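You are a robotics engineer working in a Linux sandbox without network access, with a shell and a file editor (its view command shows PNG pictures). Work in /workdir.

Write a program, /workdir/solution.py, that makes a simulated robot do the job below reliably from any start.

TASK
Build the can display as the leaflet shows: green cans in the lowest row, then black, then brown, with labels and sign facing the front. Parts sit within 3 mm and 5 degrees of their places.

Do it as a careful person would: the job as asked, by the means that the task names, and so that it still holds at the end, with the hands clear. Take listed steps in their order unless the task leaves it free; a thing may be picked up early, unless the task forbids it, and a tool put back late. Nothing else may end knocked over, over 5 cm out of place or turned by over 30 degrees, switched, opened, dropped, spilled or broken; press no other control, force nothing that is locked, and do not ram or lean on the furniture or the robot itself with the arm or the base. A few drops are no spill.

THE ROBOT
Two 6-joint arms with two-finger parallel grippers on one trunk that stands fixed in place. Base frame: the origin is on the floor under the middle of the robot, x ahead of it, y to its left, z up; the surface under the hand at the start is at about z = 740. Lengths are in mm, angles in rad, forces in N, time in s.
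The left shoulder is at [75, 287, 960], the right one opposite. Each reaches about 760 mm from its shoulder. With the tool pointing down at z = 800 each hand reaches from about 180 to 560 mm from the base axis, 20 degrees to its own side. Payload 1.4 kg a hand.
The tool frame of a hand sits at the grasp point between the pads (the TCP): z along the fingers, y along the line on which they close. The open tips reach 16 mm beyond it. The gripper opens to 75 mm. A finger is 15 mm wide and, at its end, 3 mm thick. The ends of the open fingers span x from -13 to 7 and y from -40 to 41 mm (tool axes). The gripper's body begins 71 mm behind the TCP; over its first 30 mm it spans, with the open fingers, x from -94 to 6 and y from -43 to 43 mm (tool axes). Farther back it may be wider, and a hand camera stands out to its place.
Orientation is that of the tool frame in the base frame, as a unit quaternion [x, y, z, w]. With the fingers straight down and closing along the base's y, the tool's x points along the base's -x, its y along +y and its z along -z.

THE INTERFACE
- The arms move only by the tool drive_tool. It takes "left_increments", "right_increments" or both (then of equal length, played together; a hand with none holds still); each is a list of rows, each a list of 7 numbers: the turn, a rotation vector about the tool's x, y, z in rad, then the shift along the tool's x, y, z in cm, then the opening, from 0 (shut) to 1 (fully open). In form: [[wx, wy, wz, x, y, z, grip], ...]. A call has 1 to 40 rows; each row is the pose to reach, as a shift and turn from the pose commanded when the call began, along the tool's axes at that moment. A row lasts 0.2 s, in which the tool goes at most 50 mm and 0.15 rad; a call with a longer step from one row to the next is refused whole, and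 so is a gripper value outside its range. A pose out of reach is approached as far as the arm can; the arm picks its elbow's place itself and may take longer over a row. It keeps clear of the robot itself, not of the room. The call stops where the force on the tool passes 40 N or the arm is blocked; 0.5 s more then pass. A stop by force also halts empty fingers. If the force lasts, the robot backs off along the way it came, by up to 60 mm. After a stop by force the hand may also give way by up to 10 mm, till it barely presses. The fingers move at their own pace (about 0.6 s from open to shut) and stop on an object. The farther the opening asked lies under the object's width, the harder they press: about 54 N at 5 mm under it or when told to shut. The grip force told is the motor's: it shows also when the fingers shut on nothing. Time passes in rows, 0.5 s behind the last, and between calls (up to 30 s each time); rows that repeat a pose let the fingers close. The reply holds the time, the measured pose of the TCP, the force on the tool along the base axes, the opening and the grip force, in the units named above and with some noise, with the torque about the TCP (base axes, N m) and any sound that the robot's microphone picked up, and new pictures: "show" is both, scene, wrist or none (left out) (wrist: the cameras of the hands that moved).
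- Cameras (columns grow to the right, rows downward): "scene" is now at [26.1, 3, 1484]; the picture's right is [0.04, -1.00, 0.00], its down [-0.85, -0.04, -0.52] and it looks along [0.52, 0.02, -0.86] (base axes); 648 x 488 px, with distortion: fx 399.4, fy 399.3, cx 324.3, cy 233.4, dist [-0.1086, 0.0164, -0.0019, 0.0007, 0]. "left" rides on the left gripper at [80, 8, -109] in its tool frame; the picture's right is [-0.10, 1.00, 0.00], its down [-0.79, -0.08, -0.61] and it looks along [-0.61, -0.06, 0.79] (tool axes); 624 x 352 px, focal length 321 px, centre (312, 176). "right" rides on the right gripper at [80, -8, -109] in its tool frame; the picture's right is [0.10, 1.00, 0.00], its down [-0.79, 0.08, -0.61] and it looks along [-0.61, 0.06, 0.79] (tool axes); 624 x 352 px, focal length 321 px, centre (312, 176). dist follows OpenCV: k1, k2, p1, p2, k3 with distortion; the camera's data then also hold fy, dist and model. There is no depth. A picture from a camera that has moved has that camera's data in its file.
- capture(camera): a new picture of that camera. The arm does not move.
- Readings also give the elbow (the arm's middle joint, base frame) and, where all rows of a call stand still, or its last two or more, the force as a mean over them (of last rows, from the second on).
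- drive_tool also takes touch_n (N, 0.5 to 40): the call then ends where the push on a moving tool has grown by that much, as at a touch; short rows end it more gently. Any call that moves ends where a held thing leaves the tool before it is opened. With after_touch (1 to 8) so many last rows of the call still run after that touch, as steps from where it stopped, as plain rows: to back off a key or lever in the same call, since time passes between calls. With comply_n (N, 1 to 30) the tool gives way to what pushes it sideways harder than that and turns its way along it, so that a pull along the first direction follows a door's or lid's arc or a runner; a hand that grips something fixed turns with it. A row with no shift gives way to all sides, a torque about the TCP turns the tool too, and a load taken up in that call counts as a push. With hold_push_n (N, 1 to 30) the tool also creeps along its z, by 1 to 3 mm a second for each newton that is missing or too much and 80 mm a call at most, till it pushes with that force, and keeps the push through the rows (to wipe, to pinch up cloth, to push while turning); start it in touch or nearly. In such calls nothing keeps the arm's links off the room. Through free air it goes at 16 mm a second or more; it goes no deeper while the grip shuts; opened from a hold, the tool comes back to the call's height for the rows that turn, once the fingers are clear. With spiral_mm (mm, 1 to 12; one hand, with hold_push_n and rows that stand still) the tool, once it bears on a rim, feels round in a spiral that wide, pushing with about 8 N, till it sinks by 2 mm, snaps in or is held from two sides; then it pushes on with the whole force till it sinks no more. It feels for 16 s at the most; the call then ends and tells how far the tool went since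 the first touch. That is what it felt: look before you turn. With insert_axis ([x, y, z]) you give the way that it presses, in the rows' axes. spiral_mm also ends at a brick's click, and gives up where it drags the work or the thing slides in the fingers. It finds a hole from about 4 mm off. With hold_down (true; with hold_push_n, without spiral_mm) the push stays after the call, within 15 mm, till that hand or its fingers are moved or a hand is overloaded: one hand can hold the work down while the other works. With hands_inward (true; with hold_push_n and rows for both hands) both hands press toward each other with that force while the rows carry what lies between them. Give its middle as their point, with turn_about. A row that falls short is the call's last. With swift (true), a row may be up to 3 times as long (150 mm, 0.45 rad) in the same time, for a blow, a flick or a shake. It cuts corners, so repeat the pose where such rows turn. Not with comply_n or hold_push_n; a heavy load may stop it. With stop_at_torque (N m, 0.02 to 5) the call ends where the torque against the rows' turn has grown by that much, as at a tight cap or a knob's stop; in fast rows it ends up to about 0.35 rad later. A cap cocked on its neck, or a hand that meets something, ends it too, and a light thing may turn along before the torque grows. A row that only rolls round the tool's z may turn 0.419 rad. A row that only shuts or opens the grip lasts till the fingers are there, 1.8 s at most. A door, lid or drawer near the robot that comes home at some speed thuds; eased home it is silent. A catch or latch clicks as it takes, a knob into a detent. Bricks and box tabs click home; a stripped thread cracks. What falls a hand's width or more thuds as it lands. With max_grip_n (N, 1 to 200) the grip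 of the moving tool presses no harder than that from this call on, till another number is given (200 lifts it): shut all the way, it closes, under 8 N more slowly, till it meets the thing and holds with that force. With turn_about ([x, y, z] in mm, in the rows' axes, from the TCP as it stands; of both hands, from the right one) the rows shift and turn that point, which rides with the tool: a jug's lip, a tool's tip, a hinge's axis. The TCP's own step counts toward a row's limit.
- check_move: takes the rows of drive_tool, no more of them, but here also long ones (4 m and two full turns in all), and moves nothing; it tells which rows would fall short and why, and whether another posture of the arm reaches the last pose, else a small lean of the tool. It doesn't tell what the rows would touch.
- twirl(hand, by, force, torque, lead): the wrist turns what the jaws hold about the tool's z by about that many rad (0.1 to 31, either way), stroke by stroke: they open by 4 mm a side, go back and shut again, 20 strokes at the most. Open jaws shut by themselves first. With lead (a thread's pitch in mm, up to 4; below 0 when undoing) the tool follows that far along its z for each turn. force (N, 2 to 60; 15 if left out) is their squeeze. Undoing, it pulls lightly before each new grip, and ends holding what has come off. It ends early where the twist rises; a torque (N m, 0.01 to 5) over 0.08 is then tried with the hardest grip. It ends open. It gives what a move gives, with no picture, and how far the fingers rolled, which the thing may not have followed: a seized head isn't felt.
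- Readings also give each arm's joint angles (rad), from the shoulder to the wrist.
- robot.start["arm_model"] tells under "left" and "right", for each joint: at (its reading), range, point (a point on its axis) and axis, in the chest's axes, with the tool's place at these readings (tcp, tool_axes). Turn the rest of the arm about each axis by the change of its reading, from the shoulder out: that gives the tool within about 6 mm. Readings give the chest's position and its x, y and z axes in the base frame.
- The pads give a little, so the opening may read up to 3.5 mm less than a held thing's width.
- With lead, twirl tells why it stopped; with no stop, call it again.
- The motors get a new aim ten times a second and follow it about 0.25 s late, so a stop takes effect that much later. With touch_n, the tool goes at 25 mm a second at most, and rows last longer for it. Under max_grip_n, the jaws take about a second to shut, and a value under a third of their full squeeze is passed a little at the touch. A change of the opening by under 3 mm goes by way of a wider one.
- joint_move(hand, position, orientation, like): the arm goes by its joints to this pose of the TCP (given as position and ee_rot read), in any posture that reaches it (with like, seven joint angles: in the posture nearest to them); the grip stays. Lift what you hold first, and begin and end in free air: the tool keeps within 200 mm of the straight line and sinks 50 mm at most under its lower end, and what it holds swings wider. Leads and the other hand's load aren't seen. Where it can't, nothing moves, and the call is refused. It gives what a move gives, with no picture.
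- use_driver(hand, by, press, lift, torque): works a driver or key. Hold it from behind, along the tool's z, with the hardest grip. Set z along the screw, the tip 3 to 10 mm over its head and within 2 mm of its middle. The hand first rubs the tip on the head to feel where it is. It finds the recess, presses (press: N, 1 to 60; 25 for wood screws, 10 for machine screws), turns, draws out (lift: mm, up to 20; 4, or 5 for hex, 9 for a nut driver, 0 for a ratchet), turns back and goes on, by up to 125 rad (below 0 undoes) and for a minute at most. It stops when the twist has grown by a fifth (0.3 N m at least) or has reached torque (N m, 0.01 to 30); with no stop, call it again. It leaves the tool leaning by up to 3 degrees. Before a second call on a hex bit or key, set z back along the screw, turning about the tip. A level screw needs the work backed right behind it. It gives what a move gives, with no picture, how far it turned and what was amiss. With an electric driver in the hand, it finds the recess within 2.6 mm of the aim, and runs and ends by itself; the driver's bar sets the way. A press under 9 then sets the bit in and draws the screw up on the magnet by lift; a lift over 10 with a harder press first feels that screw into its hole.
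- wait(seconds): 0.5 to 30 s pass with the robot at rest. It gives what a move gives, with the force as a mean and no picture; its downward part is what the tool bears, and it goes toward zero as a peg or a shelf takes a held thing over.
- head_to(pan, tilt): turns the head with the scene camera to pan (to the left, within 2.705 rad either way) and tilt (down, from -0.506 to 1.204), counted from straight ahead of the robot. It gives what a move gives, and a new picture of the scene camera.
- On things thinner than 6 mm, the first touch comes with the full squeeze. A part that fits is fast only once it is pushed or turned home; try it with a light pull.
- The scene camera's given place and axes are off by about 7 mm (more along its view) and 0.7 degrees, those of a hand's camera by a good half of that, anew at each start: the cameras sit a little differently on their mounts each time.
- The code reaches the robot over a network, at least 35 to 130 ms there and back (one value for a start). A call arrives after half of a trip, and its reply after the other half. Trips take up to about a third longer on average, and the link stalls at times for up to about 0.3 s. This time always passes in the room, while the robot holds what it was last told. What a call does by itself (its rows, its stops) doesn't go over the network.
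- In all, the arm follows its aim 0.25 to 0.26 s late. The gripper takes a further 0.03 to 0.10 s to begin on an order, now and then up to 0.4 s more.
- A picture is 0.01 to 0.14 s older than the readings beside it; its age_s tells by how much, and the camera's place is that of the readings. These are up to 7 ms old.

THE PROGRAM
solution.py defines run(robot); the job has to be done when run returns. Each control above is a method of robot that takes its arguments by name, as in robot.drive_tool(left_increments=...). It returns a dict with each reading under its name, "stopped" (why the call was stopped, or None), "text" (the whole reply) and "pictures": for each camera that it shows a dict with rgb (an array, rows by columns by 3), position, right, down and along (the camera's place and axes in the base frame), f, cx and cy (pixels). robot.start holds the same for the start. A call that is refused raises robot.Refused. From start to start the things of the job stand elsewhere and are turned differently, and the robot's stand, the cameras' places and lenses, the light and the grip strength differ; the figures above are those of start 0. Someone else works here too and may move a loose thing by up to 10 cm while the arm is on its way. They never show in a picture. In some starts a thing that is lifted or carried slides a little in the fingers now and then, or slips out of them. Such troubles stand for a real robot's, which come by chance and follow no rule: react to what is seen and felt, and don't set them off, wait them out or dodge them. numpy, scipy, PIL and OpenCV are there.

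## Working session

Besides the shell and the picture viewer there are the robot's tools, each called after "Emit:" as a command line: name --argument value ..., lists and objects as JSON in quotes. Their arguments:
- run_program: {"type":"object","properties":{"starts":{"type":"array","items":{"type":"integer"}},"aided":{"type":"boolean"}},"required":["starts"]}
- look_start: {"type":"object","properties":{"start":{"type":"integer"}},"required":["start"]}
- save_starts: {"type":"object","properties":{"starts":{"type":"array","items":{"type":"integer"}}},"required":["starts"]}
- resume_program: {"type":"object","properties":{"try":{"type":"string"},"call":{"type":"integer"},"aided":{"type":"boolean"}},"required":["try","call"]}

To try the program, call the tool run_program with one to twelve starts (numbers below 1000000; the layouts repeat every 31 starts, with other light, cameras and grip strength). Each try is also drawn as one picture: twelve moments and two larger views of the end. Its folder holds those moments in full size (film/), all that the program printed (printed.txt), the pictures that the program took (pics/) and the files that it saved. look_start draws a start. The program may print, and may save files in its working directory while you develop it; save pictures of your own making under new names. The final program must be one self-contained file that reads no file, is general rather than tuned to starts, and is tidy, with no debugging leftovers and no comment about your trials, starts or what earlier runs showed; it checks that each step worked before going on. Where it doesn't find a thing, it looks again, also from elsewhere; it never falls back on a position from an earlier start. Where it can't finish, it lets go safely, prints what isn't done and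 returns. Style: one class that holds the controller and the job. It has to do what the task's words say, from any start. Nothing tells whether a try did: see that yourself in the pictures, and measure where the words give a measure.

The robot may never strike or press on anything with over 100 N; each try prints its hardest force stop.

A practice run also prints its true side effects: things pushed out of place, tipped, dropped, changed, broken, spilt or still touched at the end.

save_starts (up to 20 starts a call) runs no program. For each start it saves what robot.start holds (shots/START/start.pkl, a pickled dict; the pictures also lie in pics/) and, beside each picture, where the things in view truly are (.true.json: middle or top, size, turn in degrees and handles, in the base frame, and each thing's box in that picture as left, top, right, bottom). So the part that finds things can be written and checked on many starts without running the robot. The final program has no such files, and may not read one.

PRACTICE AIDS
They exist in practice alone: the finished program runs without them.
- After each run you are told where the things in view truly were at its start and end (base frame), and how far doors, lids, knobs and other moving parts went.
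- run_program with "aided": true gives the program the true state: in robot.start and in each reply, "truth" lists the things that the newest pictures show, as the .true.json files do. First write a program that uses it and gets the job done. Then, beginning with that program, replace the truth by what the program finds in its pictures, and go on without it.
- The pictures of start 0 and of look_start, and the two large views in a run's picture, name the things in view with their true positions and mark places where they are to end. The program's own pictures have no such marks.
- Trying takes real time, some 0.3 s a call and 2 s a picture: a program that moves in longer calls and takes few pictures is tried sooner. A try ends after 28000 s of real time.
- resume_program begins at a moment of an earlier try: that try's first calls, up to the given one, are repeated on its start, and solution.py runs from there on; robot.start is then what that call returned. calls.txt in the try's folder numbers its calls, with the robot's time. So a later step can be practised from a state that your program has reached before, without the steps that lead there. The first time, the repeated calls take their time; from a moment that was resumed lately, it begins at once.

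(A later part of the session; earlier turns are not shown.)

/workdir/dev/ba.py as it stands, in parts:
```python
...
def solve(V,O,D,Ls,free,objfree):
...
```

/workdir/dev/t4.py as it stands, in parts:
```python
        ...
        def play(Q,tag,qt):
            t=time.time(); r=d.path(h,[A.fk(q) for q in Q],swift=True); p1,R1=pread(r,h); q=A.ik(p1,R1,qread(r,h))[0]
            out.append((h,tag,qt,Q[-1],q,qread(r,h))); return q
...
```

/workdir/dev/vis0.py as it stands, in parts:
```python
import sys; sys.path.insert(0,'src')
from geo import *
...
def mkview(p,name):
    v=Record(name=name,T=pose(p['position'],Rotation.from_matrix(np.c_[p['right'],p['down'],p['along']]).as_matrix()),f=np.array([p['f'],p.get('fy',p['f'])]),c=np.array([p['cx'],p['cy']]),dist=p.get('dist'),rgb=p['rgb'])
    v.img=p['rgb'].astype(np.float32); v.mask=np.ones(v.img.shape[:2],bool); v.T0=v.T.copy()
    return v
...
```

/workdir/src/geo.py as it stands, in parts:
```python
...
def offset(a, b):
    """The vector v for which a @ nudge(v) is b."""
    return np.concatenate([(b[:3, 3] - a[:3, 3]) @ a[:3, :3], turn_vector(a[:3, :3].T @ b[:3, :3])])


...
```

View /workdir/dev/a.png

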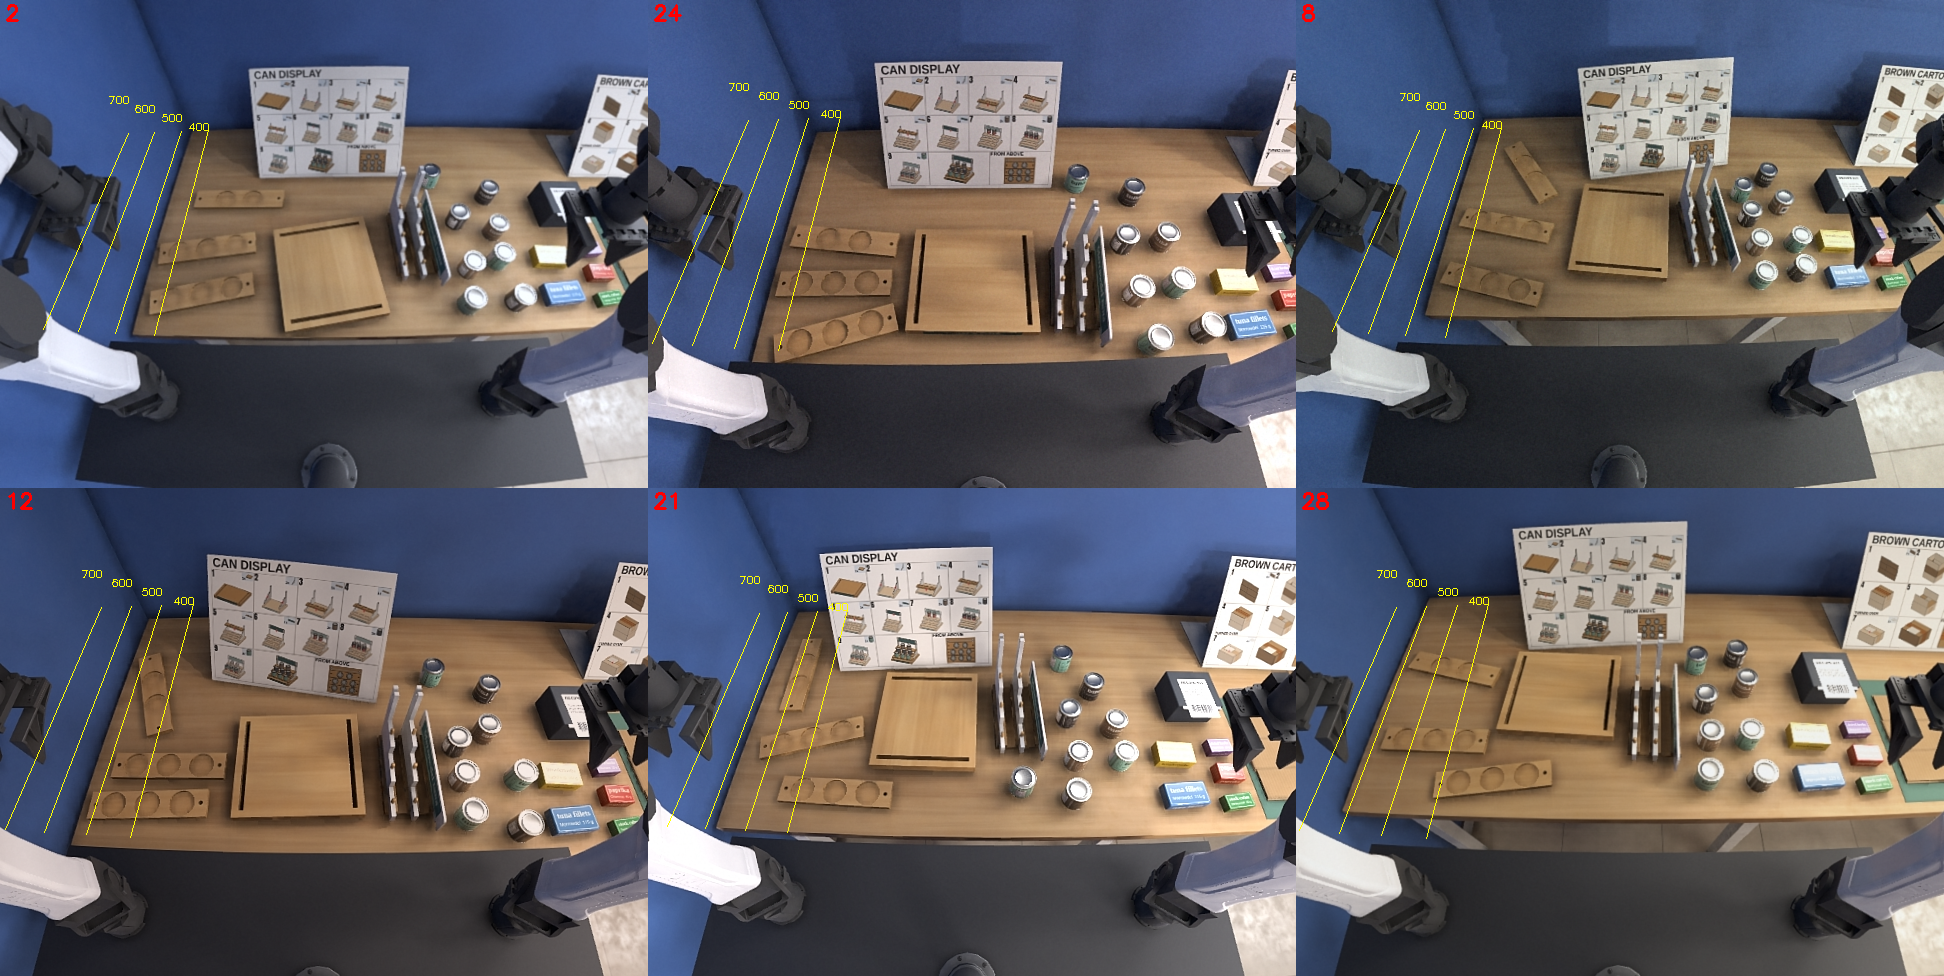

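```bash
cd /workdir; python - <<'E'
import cv2,numpy as np
a=cv2.imread('dev/im/184_right.png')[::-1,::-1]; b=cv2.imread('dev/im/139_right.png')[::-1,::-1];c=cv2.imread('dev/im/107_right.png')[::-1,::-1]; d=cv2.imread('dev/im/186_right.png')[::-1,::-1]
R=lambda i,s:cv2.resize(i,None,fx=s,fy=s,interpolation=cv2.INTER_CUBIC)
cv2.imwrite('dev/a.png',np.hstack([R(c[:260,420:],4)[:1040],R(d[92:,130:400],4)]))
E
```

```text
(no output)
```

View /workdir/dev/a.png

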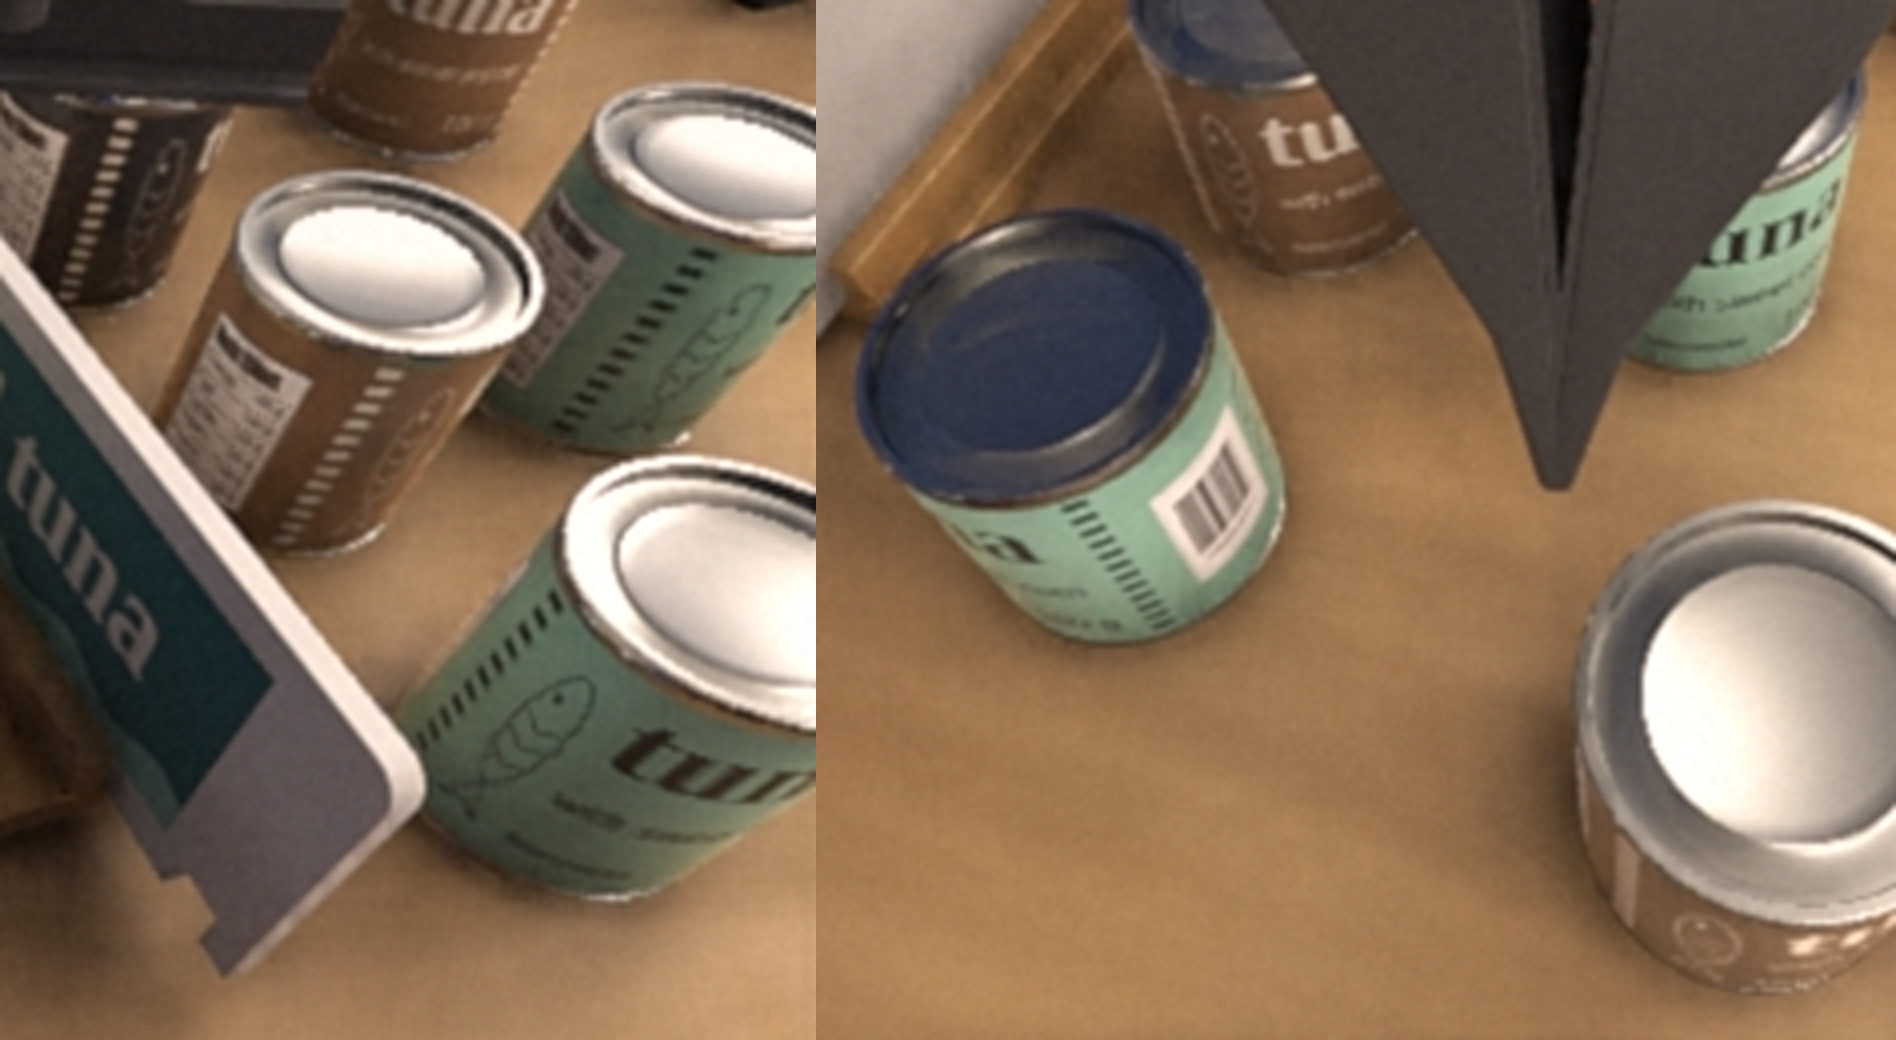

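```bash
cd /workdir; cat > src/a_geo.py <<'E'
"""Builds the can display: base turned to the front, sides, shelves, sign, then the cans.

Every picture is matched against edge models of the parts. One Kalman filter holds the
parts' poses together with the errors of the arms and cameras. Units are mm, rad and N.
"""
from itertools import product
from types import SimpleNamespace as Record

import cv2
import numpy as np
from scipy.spatial.transform import Rotation

RAD = np.pi / 180
X, Y, Z = range(3)
EX, EY, EZ = np.eye(3)
TABLE = 740.0


# ------------------------------------------------------------------ poses (4 x 4 matrices)

def norm(v):
    return np.linalg.norm(v, axis=-1)


def unit(v):
    v = np.asarray(v, float)
    return v / np.maximum(norm(v), 1e-9)[..., None]


def wrap(angle, period=2 * np.pi):
    return (angle + period / 2) % period - period / 2


def pose(position, rotation):
    t = np.eye(4)
    t[:3, 3], t[:3, :3] = position, rotation
    return t


def shift(x=0.0, y=0.0, z=0.0):
    return pose((x, y, z), np.eye(3))


def spin(axis, angle):
    """The turn about X, Y or Z; an array of angles gives an array of poses."""
    t = np.tile(np.eye(4), np.shape(angle) + (1, 1))
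    a, b = (axis + 1) % 3, (axis + 2) % 3
    t[..., a, a] = t[..., b, b] = np.cos(angle)
    t[..., b, a], t[..., a, b] = np.sin(angle), -np.sin(angle)
    return t


def flat(x, y, yaw, z=TABLE):
    return shift(x, y, z) @ spin(Z, yaw)


def about(point, motion):
    return shift(*point) @ motion @ shift(*-np.asarray(point, float))


def inverse(t):
    return np.linalg.inv(t)


def apply(t, points):
    return np.asarray(points, float) @ np.swapaxes(t[..., :3, :3], -1, -2) + (
        t[..., None, :3, 3] if t.ndim > 2 else t[:3, 3])


def nudge(vector):
    """The pose with this shift (first three numbers) and rotation vector (last three)."""
    return pose(vector[:3], cv2.Rodrigues(np.array(vector[3:], float))[0])


def offset(a, b):
    """The vector v for which a @ nudge(v) is b."""
    step = inverse(a) @ b
    return np.concatenate([step[:3, 3], Rotation.from_matrix(step[:3, :3]).as_rotvec()])


def adjoint(t):
    """Turns a small nudge of the frame t into the same motion, as a nudge of t's parent."""
    result = np.zeros((6, 6))
    result[:3, :3] = result[3:, 3:] = t[:3, :3]
    result[:3, 3:] = np.cross(t[:3, 3], t[:3, :3].T).T
    return result


def between(a, b, step, turn):
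    """Poses on the straight way from a (left out) to b, at most this far apart."""
    v = offset(a, b)
    count = int(max(norm(v[:3]) / step, norm(v[3:]) / turn)) + 1
    return [a @ nudge(v * (i + 1) / count) for i in range(count)]


def yaw_of(t):
    return np.arctan2(t[1, 0] - t[0, 1], t[0, 0] + t[1, 1])


def tilt_of(t):
    return np.arccos(np.clip(t[2, 2], -1, 1))


def spread(mm, degrees):
    """Six standard deviations of a nudge, from one or three numbers for shift and turn each."""
    return np.concatenate([np.ones(3) * mm, np.ones(3) * degrees * RAD])
E
rm src/geo.py.bak 2>/dev/null; mv src/geo.py dev/geo.py; sed -i "s/sys.path.insert(0,'src')/sys.path.insert(0,'dev')/" dev/vis0.py
cat > src/b_arm.py <<'E'


# ------------------------------------------------------------------ the arms

JOINTS = [0, 1, 3, 4, 5, 6]
JOINT_AXES = (Z, Y, Y, Y, X, Z)
LINK_MASSES = ((1, (132, 0, 0), 1.4), (2, (126, 0, 0), 1.0), (3, (0, 0, -74), 0.45),
               (4, (0, 0, -35), 0.4), (6, (-40, 0, -90), 0.65))
STIFFNESS = np.array([80, 80, 80, 5, 5, 5]) * 1000.0
FRICTION_LAG = np.array([[9, 27, 22, 22, 15, 15], [-9, -19, -22, -20, -16, -15]]) / 1000
FULL_OPENING = 75.0
TIP = 15.5
DOWN = spin(Y, np.pi)

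# Balls (x, y, z, radius) that fill a finger, with y counted from its pad, and the rest of a hand.
FINGER_BALLS = np.array([
    (4.5, 1, 14.5, 1), (-4.5, 1, 14.5, 1), (5, 2, 7, 2), (-3, 2, 7, 2), (-10, 2, 7, 2),
    (5, 2.5, -2, 2.5), (-6, 2.5, -2, 2.5), (-17, 2.5, -2, 2.5), (5, 3.5, -14, 3.5),
    (-6, 3.5, -14, 3.5), (-16, 3.5, -14, 3.5), (-26, 3.5, -14, 3.5), (2, 7, -32, 7),
    (-18, 7, -32, 7), (-38, 7, -32, 7), (-2, 11, -54, 11), (-26, 11, -54, 11), (-52, 11, -54, 11)])
PALM_BALLS = np.array(
    [(x, y, -86, 17) for x in (-9, -33, -56, -79) for y in (-33, -11, 11, 33)]
    + [(-45, 0, z, 36) for z in (-125, -165)]
    + [(88, 0, -119, 29), (50, 0, -135, 12), (20, 0, -140, 12)])


def arm_geometry(start, name):
    """The arm as a chain of plain turns and shifts, from the model that the robot tells."""
    model = start['arm_model'][name]
    at, limits, point, axis = (np.array(model[key], float)[JOINTS] for key in ('at', 'range', 'point', 'axis'))
    outward = np.cross(axis[1], EZ)
    outward *= np.sign(outward @ (point[1] - point[0]))
    heading = np.arctan2(outward[1], outward[0])
    plane = inverse(shift(*point[0]) @ spin(Z, heading))
    p, a = apply(plane, point), axis @ plane[:3, :3].T
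    sign = np.sign([a[0, Z], a[1, Y], a[2, Y], a[3, Y], a[4, X], a[5, Z]])
    a = a * sign[:, None]
    pitch = [np.arctan2(-v[Z], v[X]) for v in (p[2] - p[1], p[3] - p[2], a[4])]
    angles = np.array([heading, *np.diff(pitch, prepend=0), -np.arcsin(a[5, Y]), at[5] * sign[5]])
    drop = (p[4] - p[3]) @ np.cross(a[4], EY)
    links = [shift(), shift(p[1, X], 0, p[1, Z]), shift(norm(p[2] - p[1])), shift(norm(p[3] - p[2])),
             shift(z=drop), shift(), shift()]
    arm = Record(root=point[0] + start['chest position'], sign=sign, zero=angles - at * sign,
                 limits=limits, links=links)
    tool = pose(np.array(model['tcp']) - point[0], Rotation.from_matrix(np.transpose(model['tool_axes'])).as_matrix())
    links[6] = inverse(link_frames(arm, at)[5]) @ tool
    return arm


def link_frames(arm, joints):
    """The frames of the six links and of the tool, seen from the arm's root."""
    angles = joints * arm.sign + arm.zero
    frames, t = [], np.eye(4)
    for i, axis in enumerate(JOINT_AXES):
        t = t @ arm.links[i] @ spin(axis, angles[..., i])
        frames.append(t)
    return np.stack(frames + [t @ arm.links[6]], axis=-3)


def solve_arm(arm, tool):
    """The joints that give these tool poses, and how far (rad) the elbow is from stretched."""
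    wrist = tool @ inverse(arm.links[6])
    x, y, z = np.moveaxis(wrist[..., :3, 3], -1, 0)
    heading = np.arctan2(y, x)
    r = spin(Z, -heading) @ wrist
    pitch = np.arctan2(r[..., 0, 2], r[..., 2, 2])
    upper, fore, drop = arm.links[2][X, 3], arm.links[3][X, 3], arm.links[4][Z, 3]
    out = np.hypot(x, y) - arm.links[1][X, 3] - drop * np.sin(pitch)
    up = z - arm.links[1][Z, 3] - drop * np.cos(pitch)
    elbow = np.arccos(np.clip((out ** 2 + up ** 2 - upper ** 2 - fore ** 2) / (2 * upper * fore), -1, 1))
    shoulder = -np.arctan2(up, out) - np.arctan2(fore * np.sin(elbow), upper + fore * np.cos(elbow))
    angles = np.stack([heading, shoulder, elbow, pitch - shoulder - elbow,
                       -np.arcsin(np.clip(r[..., 1, 2], -1, 1)), np.arctan2(r[..., 1, 0], r[..., 1, 1])], axis=-1)
    middle = arm.limits.mean(axis=1)
    return middle + wrap((angles - arm.zero) * arm.sign - middle), elbow


def joint_axes(arm, frames):
    """The directions of the six joint axes and a point on each."""
    axes = np.stack([frames[..., i, :3, axis] for i, axis in enumerate(JOINT_AXES)], axis=-2)
    return axes * arm.sign[:, None], frames[..., :6, :3, 3]


def torques(arm, frames, link, point, force):
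    """The joint torques (N mm) of a force that acts on this point of a link."""
    axes, pivots = joint_axes(arm, frames)
    where = apply(frames[..., link, :, :], [point])
    return (axes * np.cross(where - pivots, force)).sum(axis=-1) * (np.arange(6) <= link)


def error_terms(arm, joints, lag):
    """What a joint's true angle may differ by from its reading: a constant, flex, sag and play."""
    frames = link_frames(arm, joints)
    weight = sum(torques(arm, frames, link, point, -9.81 * kg * EZ) for link, point, kg in LINK_MASSES)
    lag = lag * np.ones_like(joints)
    return np.stack([np.ones_like(lag), lag, weight / 1000, np.tanh(lag / 0.01)], axis=-2)


def arm_balls(frames, opening):
    """Centres and radii of balls that fill the arm: the fingers first, the upper arm last."""
    finger = FINGER_BALLS + (0, opening / 2, 0, 0)
    hand = np.vstack([finger, finger * (1, -1, 1, 1), PALM_BALLS])
    groups = ((6, hand), (3, np.array([(20, 0, -70, 40), (0, 0, 0, 42)])),
              (2, np.array([(x, 0, 0, 42) for x in range(0, 250, 50)])),
              (1, np.array([(x, 0, 0, 45) for x in range(0, 250, 50)])))
    centres = np.concatenate([apply(frames[..., link, :, :], balls[:, :3]) for link, balls in groups], axis=-2)
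    return centres, np.concatenate([balls[:, 3] for _, balls in groups])
E
cat > src/c_shapes.py <<'E'


# ------------------------------------------------------------------ the parts
# A part's origin is the middle of its underside. Its front is -y; a side's low step is at -x.

BASE_TOP, SLOT_X, SLOT_HALF, SLOT_DEPTH = 25.0, 115.0, 105.5, 15.0
STEPS = ((-75.0, 28.0), (-13.0, 58.0), (49.0, 88.0))
POST_X, POST_TOP, POST_NOTCH, SIGN_NOTCH = 93.0, 175.0, 15.0, 8.0
SHELF_TOP, WELL_DEPTH = 12.0, 6.0
WELLS = {'long row': (-75.0, 0.0, 75.0), 'short row': (-40.0, 40.0)}
CAN_RADIUS, CAN_TOP = 26.5, 56.0
ROW_COLOURS = ('green', 'black', 'brown')
STANDING = spin(X, np.pi / 2)
NONE = np.zeros(3)


def edge(a, b, faces, darker=NONE, step=4.0):
    """Samples of an edge: point, direction, the normals of its two faces, and the darker way."""
    a, b = np.array(a, float), np.array(b, float)
    count = max(1, round(norm(b - a) / step))
    samples = np.tile(np.array([a, unit(b - a), *faces, darker], float), (count, 1, 1))
    samples[:, 0] += np.outer((np.arange(count) + 0.5) / count, b - a)
    return samples


def ring(x, z, radius, count, darker=0.0):
    """The rim of a round hole in a level face."""
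    out = spin(Z, np.arange(count) * 2 * np.pi / count)[:, :3, X]
    return np.stack([(x, 0, z) + radius * out, np.cross(EZ, out), EZ + 0 * out, -out, -darker * out], axis=1)


def rectangle(x0, x1, y0, y1):
    return [(x0, y0), (x1, y0), (x1, y1), (x0, y1)]


def sides_of(outline):
    corners = np.c_[outline, np.zeros(len(outline))]
    ends = np.roll(corners, -1, axis=0)
    normals = unit(np.cross(ends - corners, EZ))
    return zip(corners, ends, normals, np.roll(normals, 1, axis=0))


def prism(outline, low, high, step=4.0):
    edges = []
    for a, b, normal, before in sides_of(outline):
        edges += [edge(a + high * EZ, b + high * EZ, (EZ, normal), step=step),
                  edge(a + low * EZ, b + low * EZ, (-EZ, normal), step=step),
                  edge(a + low * EZ, a + high * EZ, (before, normal), step=step)]
    return np.vstack(edges)


def dark_patch(outline, height):
    return np.vstack([edge(a + height * EZ, b + height * EZ, (EZ, NONE), -normal)
                      for a, b, normal, _ in sides_of(outline)])


def make_shape(kind, edges, boxes, kg, **more):
    """Boxes are (low corner, high corner); marks are points of the print on the front."""
    boxes = np.array(boxes, float)
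    corners = np.array([corner for box in boxes for corner in product(*box.T)])
    shape = Record(kind=kind, edges=edges, boxes=boxes, kg=kg, pegs=(), marks=None, round=False,
                   hull=np.vstack([corners, edges[::4, 0]]), symmetric=False)
    vars(shape).update(more)
    return shape


def front_marks(half, y, heights):
    return np.array([(x, y, z) for x in np.linspace(-half, half, 21) for z in heights])


def base_shape():
    slots = [dark_patch(rectangle(x - 5, x + 5, -SLOT_HALF, SLOT_HALF), BASE_TOP) for x in (-SLOT_X, SLOT_X)]
    edges = np.vstack([prism(rectangle(-135, 135, -120, 120), 0, BASE_TOP, 5), *slots])
    return make_shape('base', edges, [((-135, -120, 0), (135, 120, BASE_TOP))], 1.0,
                      marks=front_marks(85, -120, (8, 12.5, 17)), symmetric=True)


def side_shape():
    outline = [(-105, 0), (105, 0), (105, 175), (96.25, 175), (96.25, 160), (89.75, 160), (89.75, 175),
               (81, 175), (81, 88), (19, 88), (19, 58), (-43, 58), (-43, 28), (-105, 28)]
    boxes = [((x, -4.5, 0), (105, 4.5, z)) for x, z in ((-105, 28), (-43, 58), (19, 88), (81, 175))]
    shape = make_shape('side', prism(outline, -4.5, 4.5, 3.5) @ STANDING[:3, :3].T, boxes, 0.08,
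                       pegs=[(x, z, 16.3, 3.8) for x, z in STEPS])
    shape.hull = np.vstack([shape.hull, [(x, 0, z + 16.3) for x, z in STEPS]])
    return shape


def shelf_shape(kind):
    edges = [prism(rectangle(-128, 128, -30, 30), 0, SHELF_TOP, 5)]
    edges += [ring(x, SHELF_TOP, 27.3, 36) for x in WELLS[kind]]
    edges += [ring(x, SHELF_TOP, 4.1, 10, darker=1.0) for x in (-SLOT_X, SLOT_X)]
    return make_shape(kind, np.vstack(edges), [((-128, -30, 0), (128, 30, SHELF_TOP))], 0.09, symmetric=True)


def sign_shape():
    outline = [(-128, 0), (-120.5, 0), (-120.5, 8), (-109.5, 8), (-109.5, 0), (109.5, 0), (109.5, 8),
               (120.5, 8), (120.5, 0), (128, 0), (128, 60), (-128, 60)]
    edges = np.vstack([prism(outline, -2.5, 2.5, 3.5), dark_patch(rectangle(-104.5, 104.5, 9.5, 53.5), 2.5)])
    return make_shape('sign', edges @ STANDING[:3, :3].T, [((-128, -2.5, 0), (128, 2.5, 60))], 0.05,
                      marks=front_marks(95, -2.5, (15, 22, 48)), symmetric=True)


def can_shape():
    rim = ring(0, CAN_TOP - 1, CAN_RADIUS, 40)
    box = ((-CAN_RADIUS, -CAN_RADIUS, 0), (CAN_RADIUS, CAN_RADIUS, CAN_TOP))
    hull = np.vstack([rim[::3, 0] * (1, 1, 0) + z * EZ for z in (0, CAN_TOP / 2, CAN_TOP)])
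    return make_shape('can', rim, [box], 0.13, round=True, hull=hull)


def finger_edges(opening):
    """The outline of both fingers in the tool's frame, as the hand's own camera sees it."""
    edges = []
    for side in (1, -1):
        for a, b, darker in (((5, -0.15, TIP), (-5.6, -0.15, TIP), -EZ),
                             ((-5.6, -0.15, TIP), (-42.8, 1, -30), EY),
                             ((8.5, 1.3, TIP), (9, 6.2, -13.8), -EY),
                             ((9, 6.2, -13.8), (9.3, 21, -50), -EY)):
            a, b = (np.array([a, b]) + EY * opening / 2) * (1, side, 1)
            edges.append(edge(a, b, (EX, NONE), darker * (1, side, 1), 2.0))
    return np.vstack(edges)


def outline_from(shape, eye):
    """A shape's edges, with the outlines of its round pieces as they lie for this eye."""
    if shape.round:
        toward = unit(eye * (1, 1, 0))
        graze = np.arccos(min(1.0, CAN_RADIUS / max(norm(eye[:2]), 1)))
        out = -shape.edges[:, 3]
        facing = out @ toward > np.cos(graze)
        arcs = []
        for keep, radius, z in ((~facing, 26.5, 55.3), (facing, 26.2, 53.0), (facing, 26.3, 0.8)):
            arc = shape.edges[keep].copy()
            arc[:, 0] = out[keep] * radius + z * EZ
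            arc[:, 2:4] = unit(eye - arc[:, 0])[:, None] * [[1], [0]]
            arcs.append(arc)
        if graze > 0.2:
            for way in apply(spin(Z, np.array([graze, -graze])), [toward])[:, 0]:
                arcs.append(edge(26.2 * way + 4 * EZ, 26.2 * way + 51 * EZ, (toward, NONE), step=3.5))
        return np.vstack(arcs)
    edges = [shape.edges]
    for x, z, height, radius in shape.pegs:
        toward = unit((eye - (x, 0, 0)) * (1, 1, 0))
        for way in (np.cross(EZ, toward), np.cross(toward, EZ)):
            foot = (x, 0, z) + radius * way
            edges.append(edge(foot + 2 * EZ, foot + (height - radius) * EZ, (toward, NONE), step=3.0))
    return np.vstack(edges)


SHAPES = {shape.kind: shape for shape in (
    base_shape(), side_shape(), shelf_shape('long row'), shelf_shape('short row'), sign_shape(), can_shape())}


# ------------------------------------------------------------------ solids: what is in the way

def solids_of(boxes, t, is_round=False):
    """Each solid is (pose of its middle, half sizes, whether it is a cylinder)."""
    return [(t @ shift(*(low + high) / 2), (high - low) / 2, is_round) for low, high in np.array(boxes, float)]


def distances(points, solids):
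    """The signed distance from each point to the nearest of the solids, up to 200 mm."""
    cloud = points.reshape(-1, 3)
    nearest = np.full(len(cloud), 200.0)
    for t, half, is_round in solids:
        local = np.abs((cloud - t[:3, 3]) @ t[:3, :3])
        beyond = local - half
        if is_round:
            beyond[:, X], beyond[:, Y] = np.hypot(local[:, X], local[:, Y]) - half[X], -1e3
        worst = np.maximum(np.maximum(beyond[:, X], beyond[:, Y]), beyond[:, Z])
        near = np.flatnonzero(worst < nearest)
        exact = norm(np.maximum(beyond[near], 0)) + np.minimum(worst[near], 0)
        nearest[near] = np.minimum(nearest[near], exact)
    return nearest.reshape(points.shape[:-1])


def behind_solids(eye, points, solids, grow):
    """Whether the solids, grown by so much, hide each point from the eye."""
    hidden = np.zeros(len(points), bool)
    for t, half, is_round in solids:
        start, way = (points - t[:3, 3]) @ t[:3, :3], (eye - points) @ t[:3, :3] + 1e-9
        a, b = (-half - grow - start) / way, (half + grow - start) / way
        enter, leave = np.minimum(a, b), np.maximum(a, b)
        if is_round:
            speed = (way[:, :2] ** 2).sum(axis=1)
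            middle = -(start * way)[:, :2].sum(axis=1) / speed
            chord = middle ** 2 - ((start[:, :2] ** 2).sum(axis=1) - (half[X] + grow) ** 2) / speed
            chord = np.sqrt(np.maximum(chord, 0))
            enter[:, X], leave[:, X] = middle - chord, middle + chord
        hidden |= np.maximum(enter.max(axis=1), 0) < np.minimum(leave.min(axis=1), 1)
    return hidden


def behind_balls(eye, points, centres, radii):
    rays, to_ball = points - eye, centres - eye
    length = norm(rays)[:, None]
    along = rays @ to_ball.T / length
    return (((to_ball ** 2).sum(axis=1) - along ** 2 < radii ** 2) & (along > 0) & (along < length)).any(axis=1)
E
cat > src/d_vision.py <<'E'


# ------------------------------------------------------------------ pictures

ORIENTATIONS = 8
EDGE_NOISE = 0.4


def make_view(picture):
    """A picture without distortion, its lens, and the camera's pose as the robot tells it."""
    image = picture['rgb'].astype(np.float32)
    focal = np.array([picture['f'], picture.get('fy', picture['f'])], float)
    centre = np.array([picture['cx'], picture['cy']]) - 0.5
    mask = np.ones(image.shape[:2], np.uint8)
    if picture.get('dist') is not None:
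        lens = np.array([[focal[0], 0, centre[0]], [0, focal[1], centre[1]], [0, 0, 1]])
        wider, centre = lens + [[0, 0, 30], [0, 0, 30], [0, 0, 0]], centre + 30
        maps = cv2.initUndistortRectifyMap(lens, np.array(picture['dist'], float), None, wider,
                                           (image.shape[1] + 60, image.shape[0] + 60), cv2.CV_32FC1)
        image = np.maximum(cv2.remap(image, *maps, cv2.INTER_CUBIC, borderMode=cv2.BORDER_REPLICATE), 0)
        mask = cv2.remap(mask, *maps, cv2.INTER_NEAREST)
    axes = Rotation.from_matrix(np.transpose([picture[key] for key in ('right', 'down', 'along')]))
    mask = cv2.erode(mask, np.ones((7, 7)), borderValue=0)
    return Record(image=image, mask=mask, focal=focal, centre=centre, maps={},
                  told=pose(picture['position'], axes.as_matrix()))


def project(view, points):
    """Pixels of points that are given in the camera's frame."""
    return points[..., :2] / np.maximum(points[..., 2:], 1) * view.focal + view.centre


def in_picture(view, points):
    pixels = np.round(project(view, points))
    height, width = view.mask.shape
    columns, rows = (np.clip(pixels[..., i], 0, size - 1).astype(int) for i, size in enumerate((width, height)))
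    return (view.mask[rows, columns] > 0) & (points[..., Z] > 25)


def colours_at(view, pixels):
    grid = pixels.reshape(len(pixels), -1, 2).astype(np.float32)
    colours = cv2.remap(view.image, grid, None, cv2.INTER_CUBIC, borderMode=cv2.BORDER_REPLICATE)
    return colours.reshape(pixels.shape[:-1] + (3,))


def mask_own_hand(view, mount, opening):
    """Blanks the fingers and the palm in the picture of the hand's own camera."""
    palm = [(x, y, -69) for x in (-100, 9) for y in (-58, 58)]
    tip = [(9, 0, TIP), (9, 1.5, TIP), (-6, 0, TIP), (9, 6.5, -14), (-30, 0, -14), (9, 0, -14)]
    root = [(9, 0, -14), (9, 6.5, -14), (-30, 0, -14), (9.5, 29, -69), (-75, 0, -69), (9.5, 0, -69)]
    pieces = [(np.array(piece) + EY * opening / 2) * (1, side, 1) for piece in (tip, root) for side in (1, -1)]
    for piece in pieces + [palm]:
        hull = cv2.convexHull(np.round(project(view, apply(inverse(mount), piece))).astype(np.int32))
        cv2.fillConvexPoly(view.mask, hull, 0)
        cv2.polylines(view.mask, [hull], True, 0, 9)


def edge_maps(image, mask, blur):
    """For each orientation, how much more edge there is near a pixel than round about."""
    smooth = cv2.GaussianBlur(np.log(image + 20), (0, 0), 0.8)
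    dx, dy = cv2.Sobel(smooth, -1, 1, 0) / 8, cv2.Sobel(smooth, -1, 0, 1) / 8
    xx, xy, yy = (np.einsum('ijk,ijk->ij', a, b) for a, b in ((dx, dx), (dx, dy), (dy, dy)))
    maps = []
    for angle in np.arange(ORIENTATIONS) * np.pi / ORIENTATIONS:
        c, s = np.float32(np.cos(angle)), np.float32(np.sin(angle))
        across = np.maximum(c * c * xx + 2 * c * s * xy + s * s * yy, 0)
        strength = np.clip((np.sqrt(across) - np.sqrt(np.maximum(xx + yy - across, 0))) / 0.06, 0, 1) * mask
        maps.append(cv2.GaussianBlur(strength, (0, 0), blur) - cv2.blur(strength, (int(4 * blur) * 2 + 1,) * 2))
    return np.array(maps)


def orientation_of(normals):
    return np.round(np.arctan2(normals[..., 1], normals[..., 0]) / np.pi * ORIENTATIONS).astype(int) % ORIENTATIONS


def edge_pixels(view, edges, t):
    """Where edge samples fall in the picture: pixels, normals, and the pixels' rates per nudge of t."""
    points = apply(t, edges[:, 0])
    lens = np.zeros((len(edges), 2, 3))
    lens[:, 0, 0] = lens[:, 1, 1] = 1
    lens[:, :, 2] = -points[:, :2] / points[:, 2:]
    lens = lens * view.focal[:, None] / points[:, 2, None, None] @ t[:3, :3]
    along = unit(np.einsum('nij,nj->ni', lens, edges[:, 1]))
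    rates = np.concatenate([lens, np.cross(edges[:, None, 0], lens)], axis=2)
    return project(view, points), along[:, ::-1] * (-1, 1), rates


def find_edges(view, pixels, normals, darker, reach):
    """How far along each normal the likeliest edge lies, and whether there is one."""
    steps = np.arange(-reach - 1, reach + 1.1, 0.5)
    lines = pixels[:, None] + steps[:, None] * normals[:, None]
    along = normals[:, None, ::-1] * (1.5, -1.5)
    profile = sum(colours_at(view, lines + k * along) for k in (-1, 0, 1)) / 3
    change = profile[:, 2:] - profile[:, :-2]
    slope = norm(change) / np.sqrt(3)
    centre = slope[:, 1:-1]
    peaks = (centre >= slope[:, :-2]) & (centre > slope[:, 2:]) & (centre > 2.5 + 0.012 * profile[:, 2:-2].mean(axis=2))
    peaks &= change[:, 1:-1].sum(axis=2) * darker[:, None] <= 0
    merit = peaks * np.minimum(centre, 25) * np.exp(-0.5 * (steps[2:-2] / (0.6 * reach)) ** 2)
    rows, best = np.arange(len(pixels)), merit.argmax(axis=1)
    a, b, c = (slope[rows, best + k] for k in range(3))
    return steps[best + 2] + 0.25 * (a - c) / np.minimum(a - 2 * b + c, -1e-6), merit[rows, best] > 0


def refine(view, edges, expected, covariance, guess):
    """Draws a pose onto the picture's edges. Gives it with its information and share of hits."""
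    prior, t = inverse(covariance), guess
    for reach in (4.0, 3.0, 2.0, 2.0):
        pixels, normals, rates = edge_pixels(view, edges, t)
        rates = np.einsum('ni,nij->nj', normals, rates)
        darker = (rates[:, :3] * edges[:, 4]).sum(axis=1)
        gaps, found = find_edges(view, pixels, normals, darker, reach)
        step, drift = np.zeros(6), offset(expected, t)
        for _ in range(3):
            rest = gaps - rates @ step
            weights = found / (1 + (rest / (0.3 * reach)) ** 2) ** 2 / EDGE_NOISE ** 2 / max(2, len(edges) / 30)
            information, pull = rates.T @ (rates * weights[:, None]), rates.T @ (weights * gaps)
            step = np.linalg.solve(information + prior, pull - prior @ drift)
        seen = t @ nudge(np.linalg.solve(information + 0.05 * prior, pull - 0.05 * prior @ drift))
        t = t @ nudge(step)
    drift = offset(expected, t)
    share = np.mean(found * np.exp(-0.5 * ((gaps - rates @ step) / 0.7) ** 2))
    return Record(pose=t, seen=seen, information=information, share=share, surprise=drift @ prior @ drift)


def rough_guesses(view, edges, expected, covariance, random):
    """The few poses, out of all that the covariance allows, under which the edges fit best."""
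    edges = edges[::len(edges) // 150 + 1]
    pixels, normals, rates = edge_pixels(view, edges, expected)
    root = np.linalg.cholesky(covariance)
    across = np.einsum('ni,nij->nj', normals, rates) @ root
    _, sizes, modes = np.linalg.svd(across / np.sqrt(len(edges)), full_matrices=False)
    if sizes[0] < 0.9:
        return [expected]
    blur = 1.2 if sizes[0] < 6 else 2.4
    if blur not in view.maps:
        view.maps[blur] = edge_maps(view.image, view.mask, blur)
    maps, kinds = view.maps[blur], orientation_of(normals)
    moves = (rates @ root @ modes.T).reshape(-1, 6).T.astype(np.float32)

    def merits(trials):
        at = (trials.astype(np.float32) @ moves).reshape(len(trials), -1, 2) + (pixels + 0.5).astype(np.float32)
        at = np.clip(at.astype(np.int32), 0, np.array(maps.shape[:0:-1], np.int32) - 1)
        return maps[kinds, at[..., 1], at[..., 0]].mean(axis=1) - 0.002 * (trials ** 2).sum(axis=1)

    count = int(np.clip(12 * np.prod(1 + 1.5 * sizes / blur), 300, 30000))
    trials = random.normal(0, 1.4, (count, 6)) * (sizes > 0.3)
    trials[0] = 0
    trials = trials[np.argsort(-merits(trials))[:24]]
    for scale in (2.0, 1.2, 0.7, 0.4):
        steps = random.normal(size=(len(trials), 30, 6)) * np.minimum(0.6, scale * blur / (sizes + 1e-6)) * (sizes > 0.3)
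        steps[:, 0] = 0
        near = trials[:, None] + steps
        trials = near[np.arange(len(near)), merits(near.reshape(-1, 6)).reshape(len(near), -1).argmax(axis=1)]
    chosen = []
    for trial in trials[np.argsort(-merits(trials))]:
        if len(chosen) < 4 and all(norm((trial - other) * sizes) > 2 for other in chosen):
            chosen.append(trial)
    return [expected @ nudge(root @ modes.T @ trial) for trial in chosen]


def match(view, edges, expected, covariance, random):
    """The best fit of the edges near the expected pose; 'lead' is its margin over another fit."""
    fits = [refine(view, edges, expected, covariance, guess)
            for guess in rough_guesses(view, edges, expected, covariance, random)]
    for fit in fits:
        fit.merit = fit.share - 0.006 * fit.surprise
    best = max(fits, key=lambda fit: fit.merit)
    pixels, normals, _ = edge_pixels(view, edges, best.pose)
    best.lead = 1.0
    for fit in fits:
        apart = ((project(view, apply(fit.pose, edges[:, 0])) - pixels) * normals).sum(axis=1)
        if np.sqrt(np.mean(apart ** 2)) > 2:
            best.lead = min(best.lead, best.merit - fit.merit)
    return best


def from_above(view, camera, height, low, high, step):
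    """The picture laid out on a level plane: columns go along x, rows along y. Also its mask."""
    to_camera = inverse(camera)
    lens = np.array([[view.focal[0], 0, view.centre[0]], [0, view.focal[1], view.centre[1]], [0, 0, 1]])
    warp = lens @ np.c_[to_camera[:3, :2] * step, apply(to_camera, (*low, height))]
    size = tuple(int(n) for n in (np.asarray(high) - low) / step)
    image, mask = (cv2.warpPerspective(layer, warp, size, flags=cv2.WARP_INVERSE_MAP | cv2.INTER_LINEAR)
                   for layer in (view.image, view.mask))
    depth = warp[2, 0] * np.arange(size[0]) + warp[2, 1] * np.arange(size[1])[:, None] + warp[2, 2]
    return image, cv2.erode(mask * (depth > 25), np.ones((3, 3)))


def candidates(view, camera, shape, floor, low, high, count):
    """The likeliest upright poses of a shape whose middle lies in a rectangle, by its top edges."""
    step, rim = 2.5, 72
    edges = shape.edges[(shape.edges[:, 2:4, Z].max(axis=1) > 0.9) & (np.abs(shape.edges[:, 1, Z]) < 0.1)]
    edges = edges[::len(edges) // 130 + 1]
    low = np.array(low, float)
    maps = {z: edge_maps(*from_above(view, camera, floor + z, low - rim * step, np.add(high, rim * step), step), 1.2)
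            for z in set(edges[:, 0, Z])}
    rows, columns = (size - 2 * rim for size in next(iter(maps.values())).shape[1:])
    yaws = [0.0] if shape.round else np.arange(0, 180 if shape.symmetric else 360, 2.5) * RAD
    merit, best_yaw = np.full((rows, columns), -1e3, np.float32), np.zeros((rows, columns))
    for yaw in yaws:
        turned = edges[:, :2] @ spin(Z, yaw)[:3, :3].T
        total = np.zeros_like(merit)
        for (x, y), z, kind in zip(np.round(turned[:, 0, :2] / step).astype(int) + rim, edges[:, 0, Z],
                                   orientation_of(np.cross(turned[:, 1], EZ))):
            total += maps[z][kind, y:y + rows, x:x + columns]
        best_yaw[total > merit] = yaw
        merit = np.maximum(merit, total)
    ys, xs = np.nonzero(merit == cv2.dilate(merit, np.ones((7, 7))))
    order = np.argsort(-merit[ys, xs])[:count]
    return [flat(*(low + step * np.array([x, y])), best_yaw[y, x], floor) for y, x in zip(ys[order], xs[order])]
E
```

```text
(no output)
```

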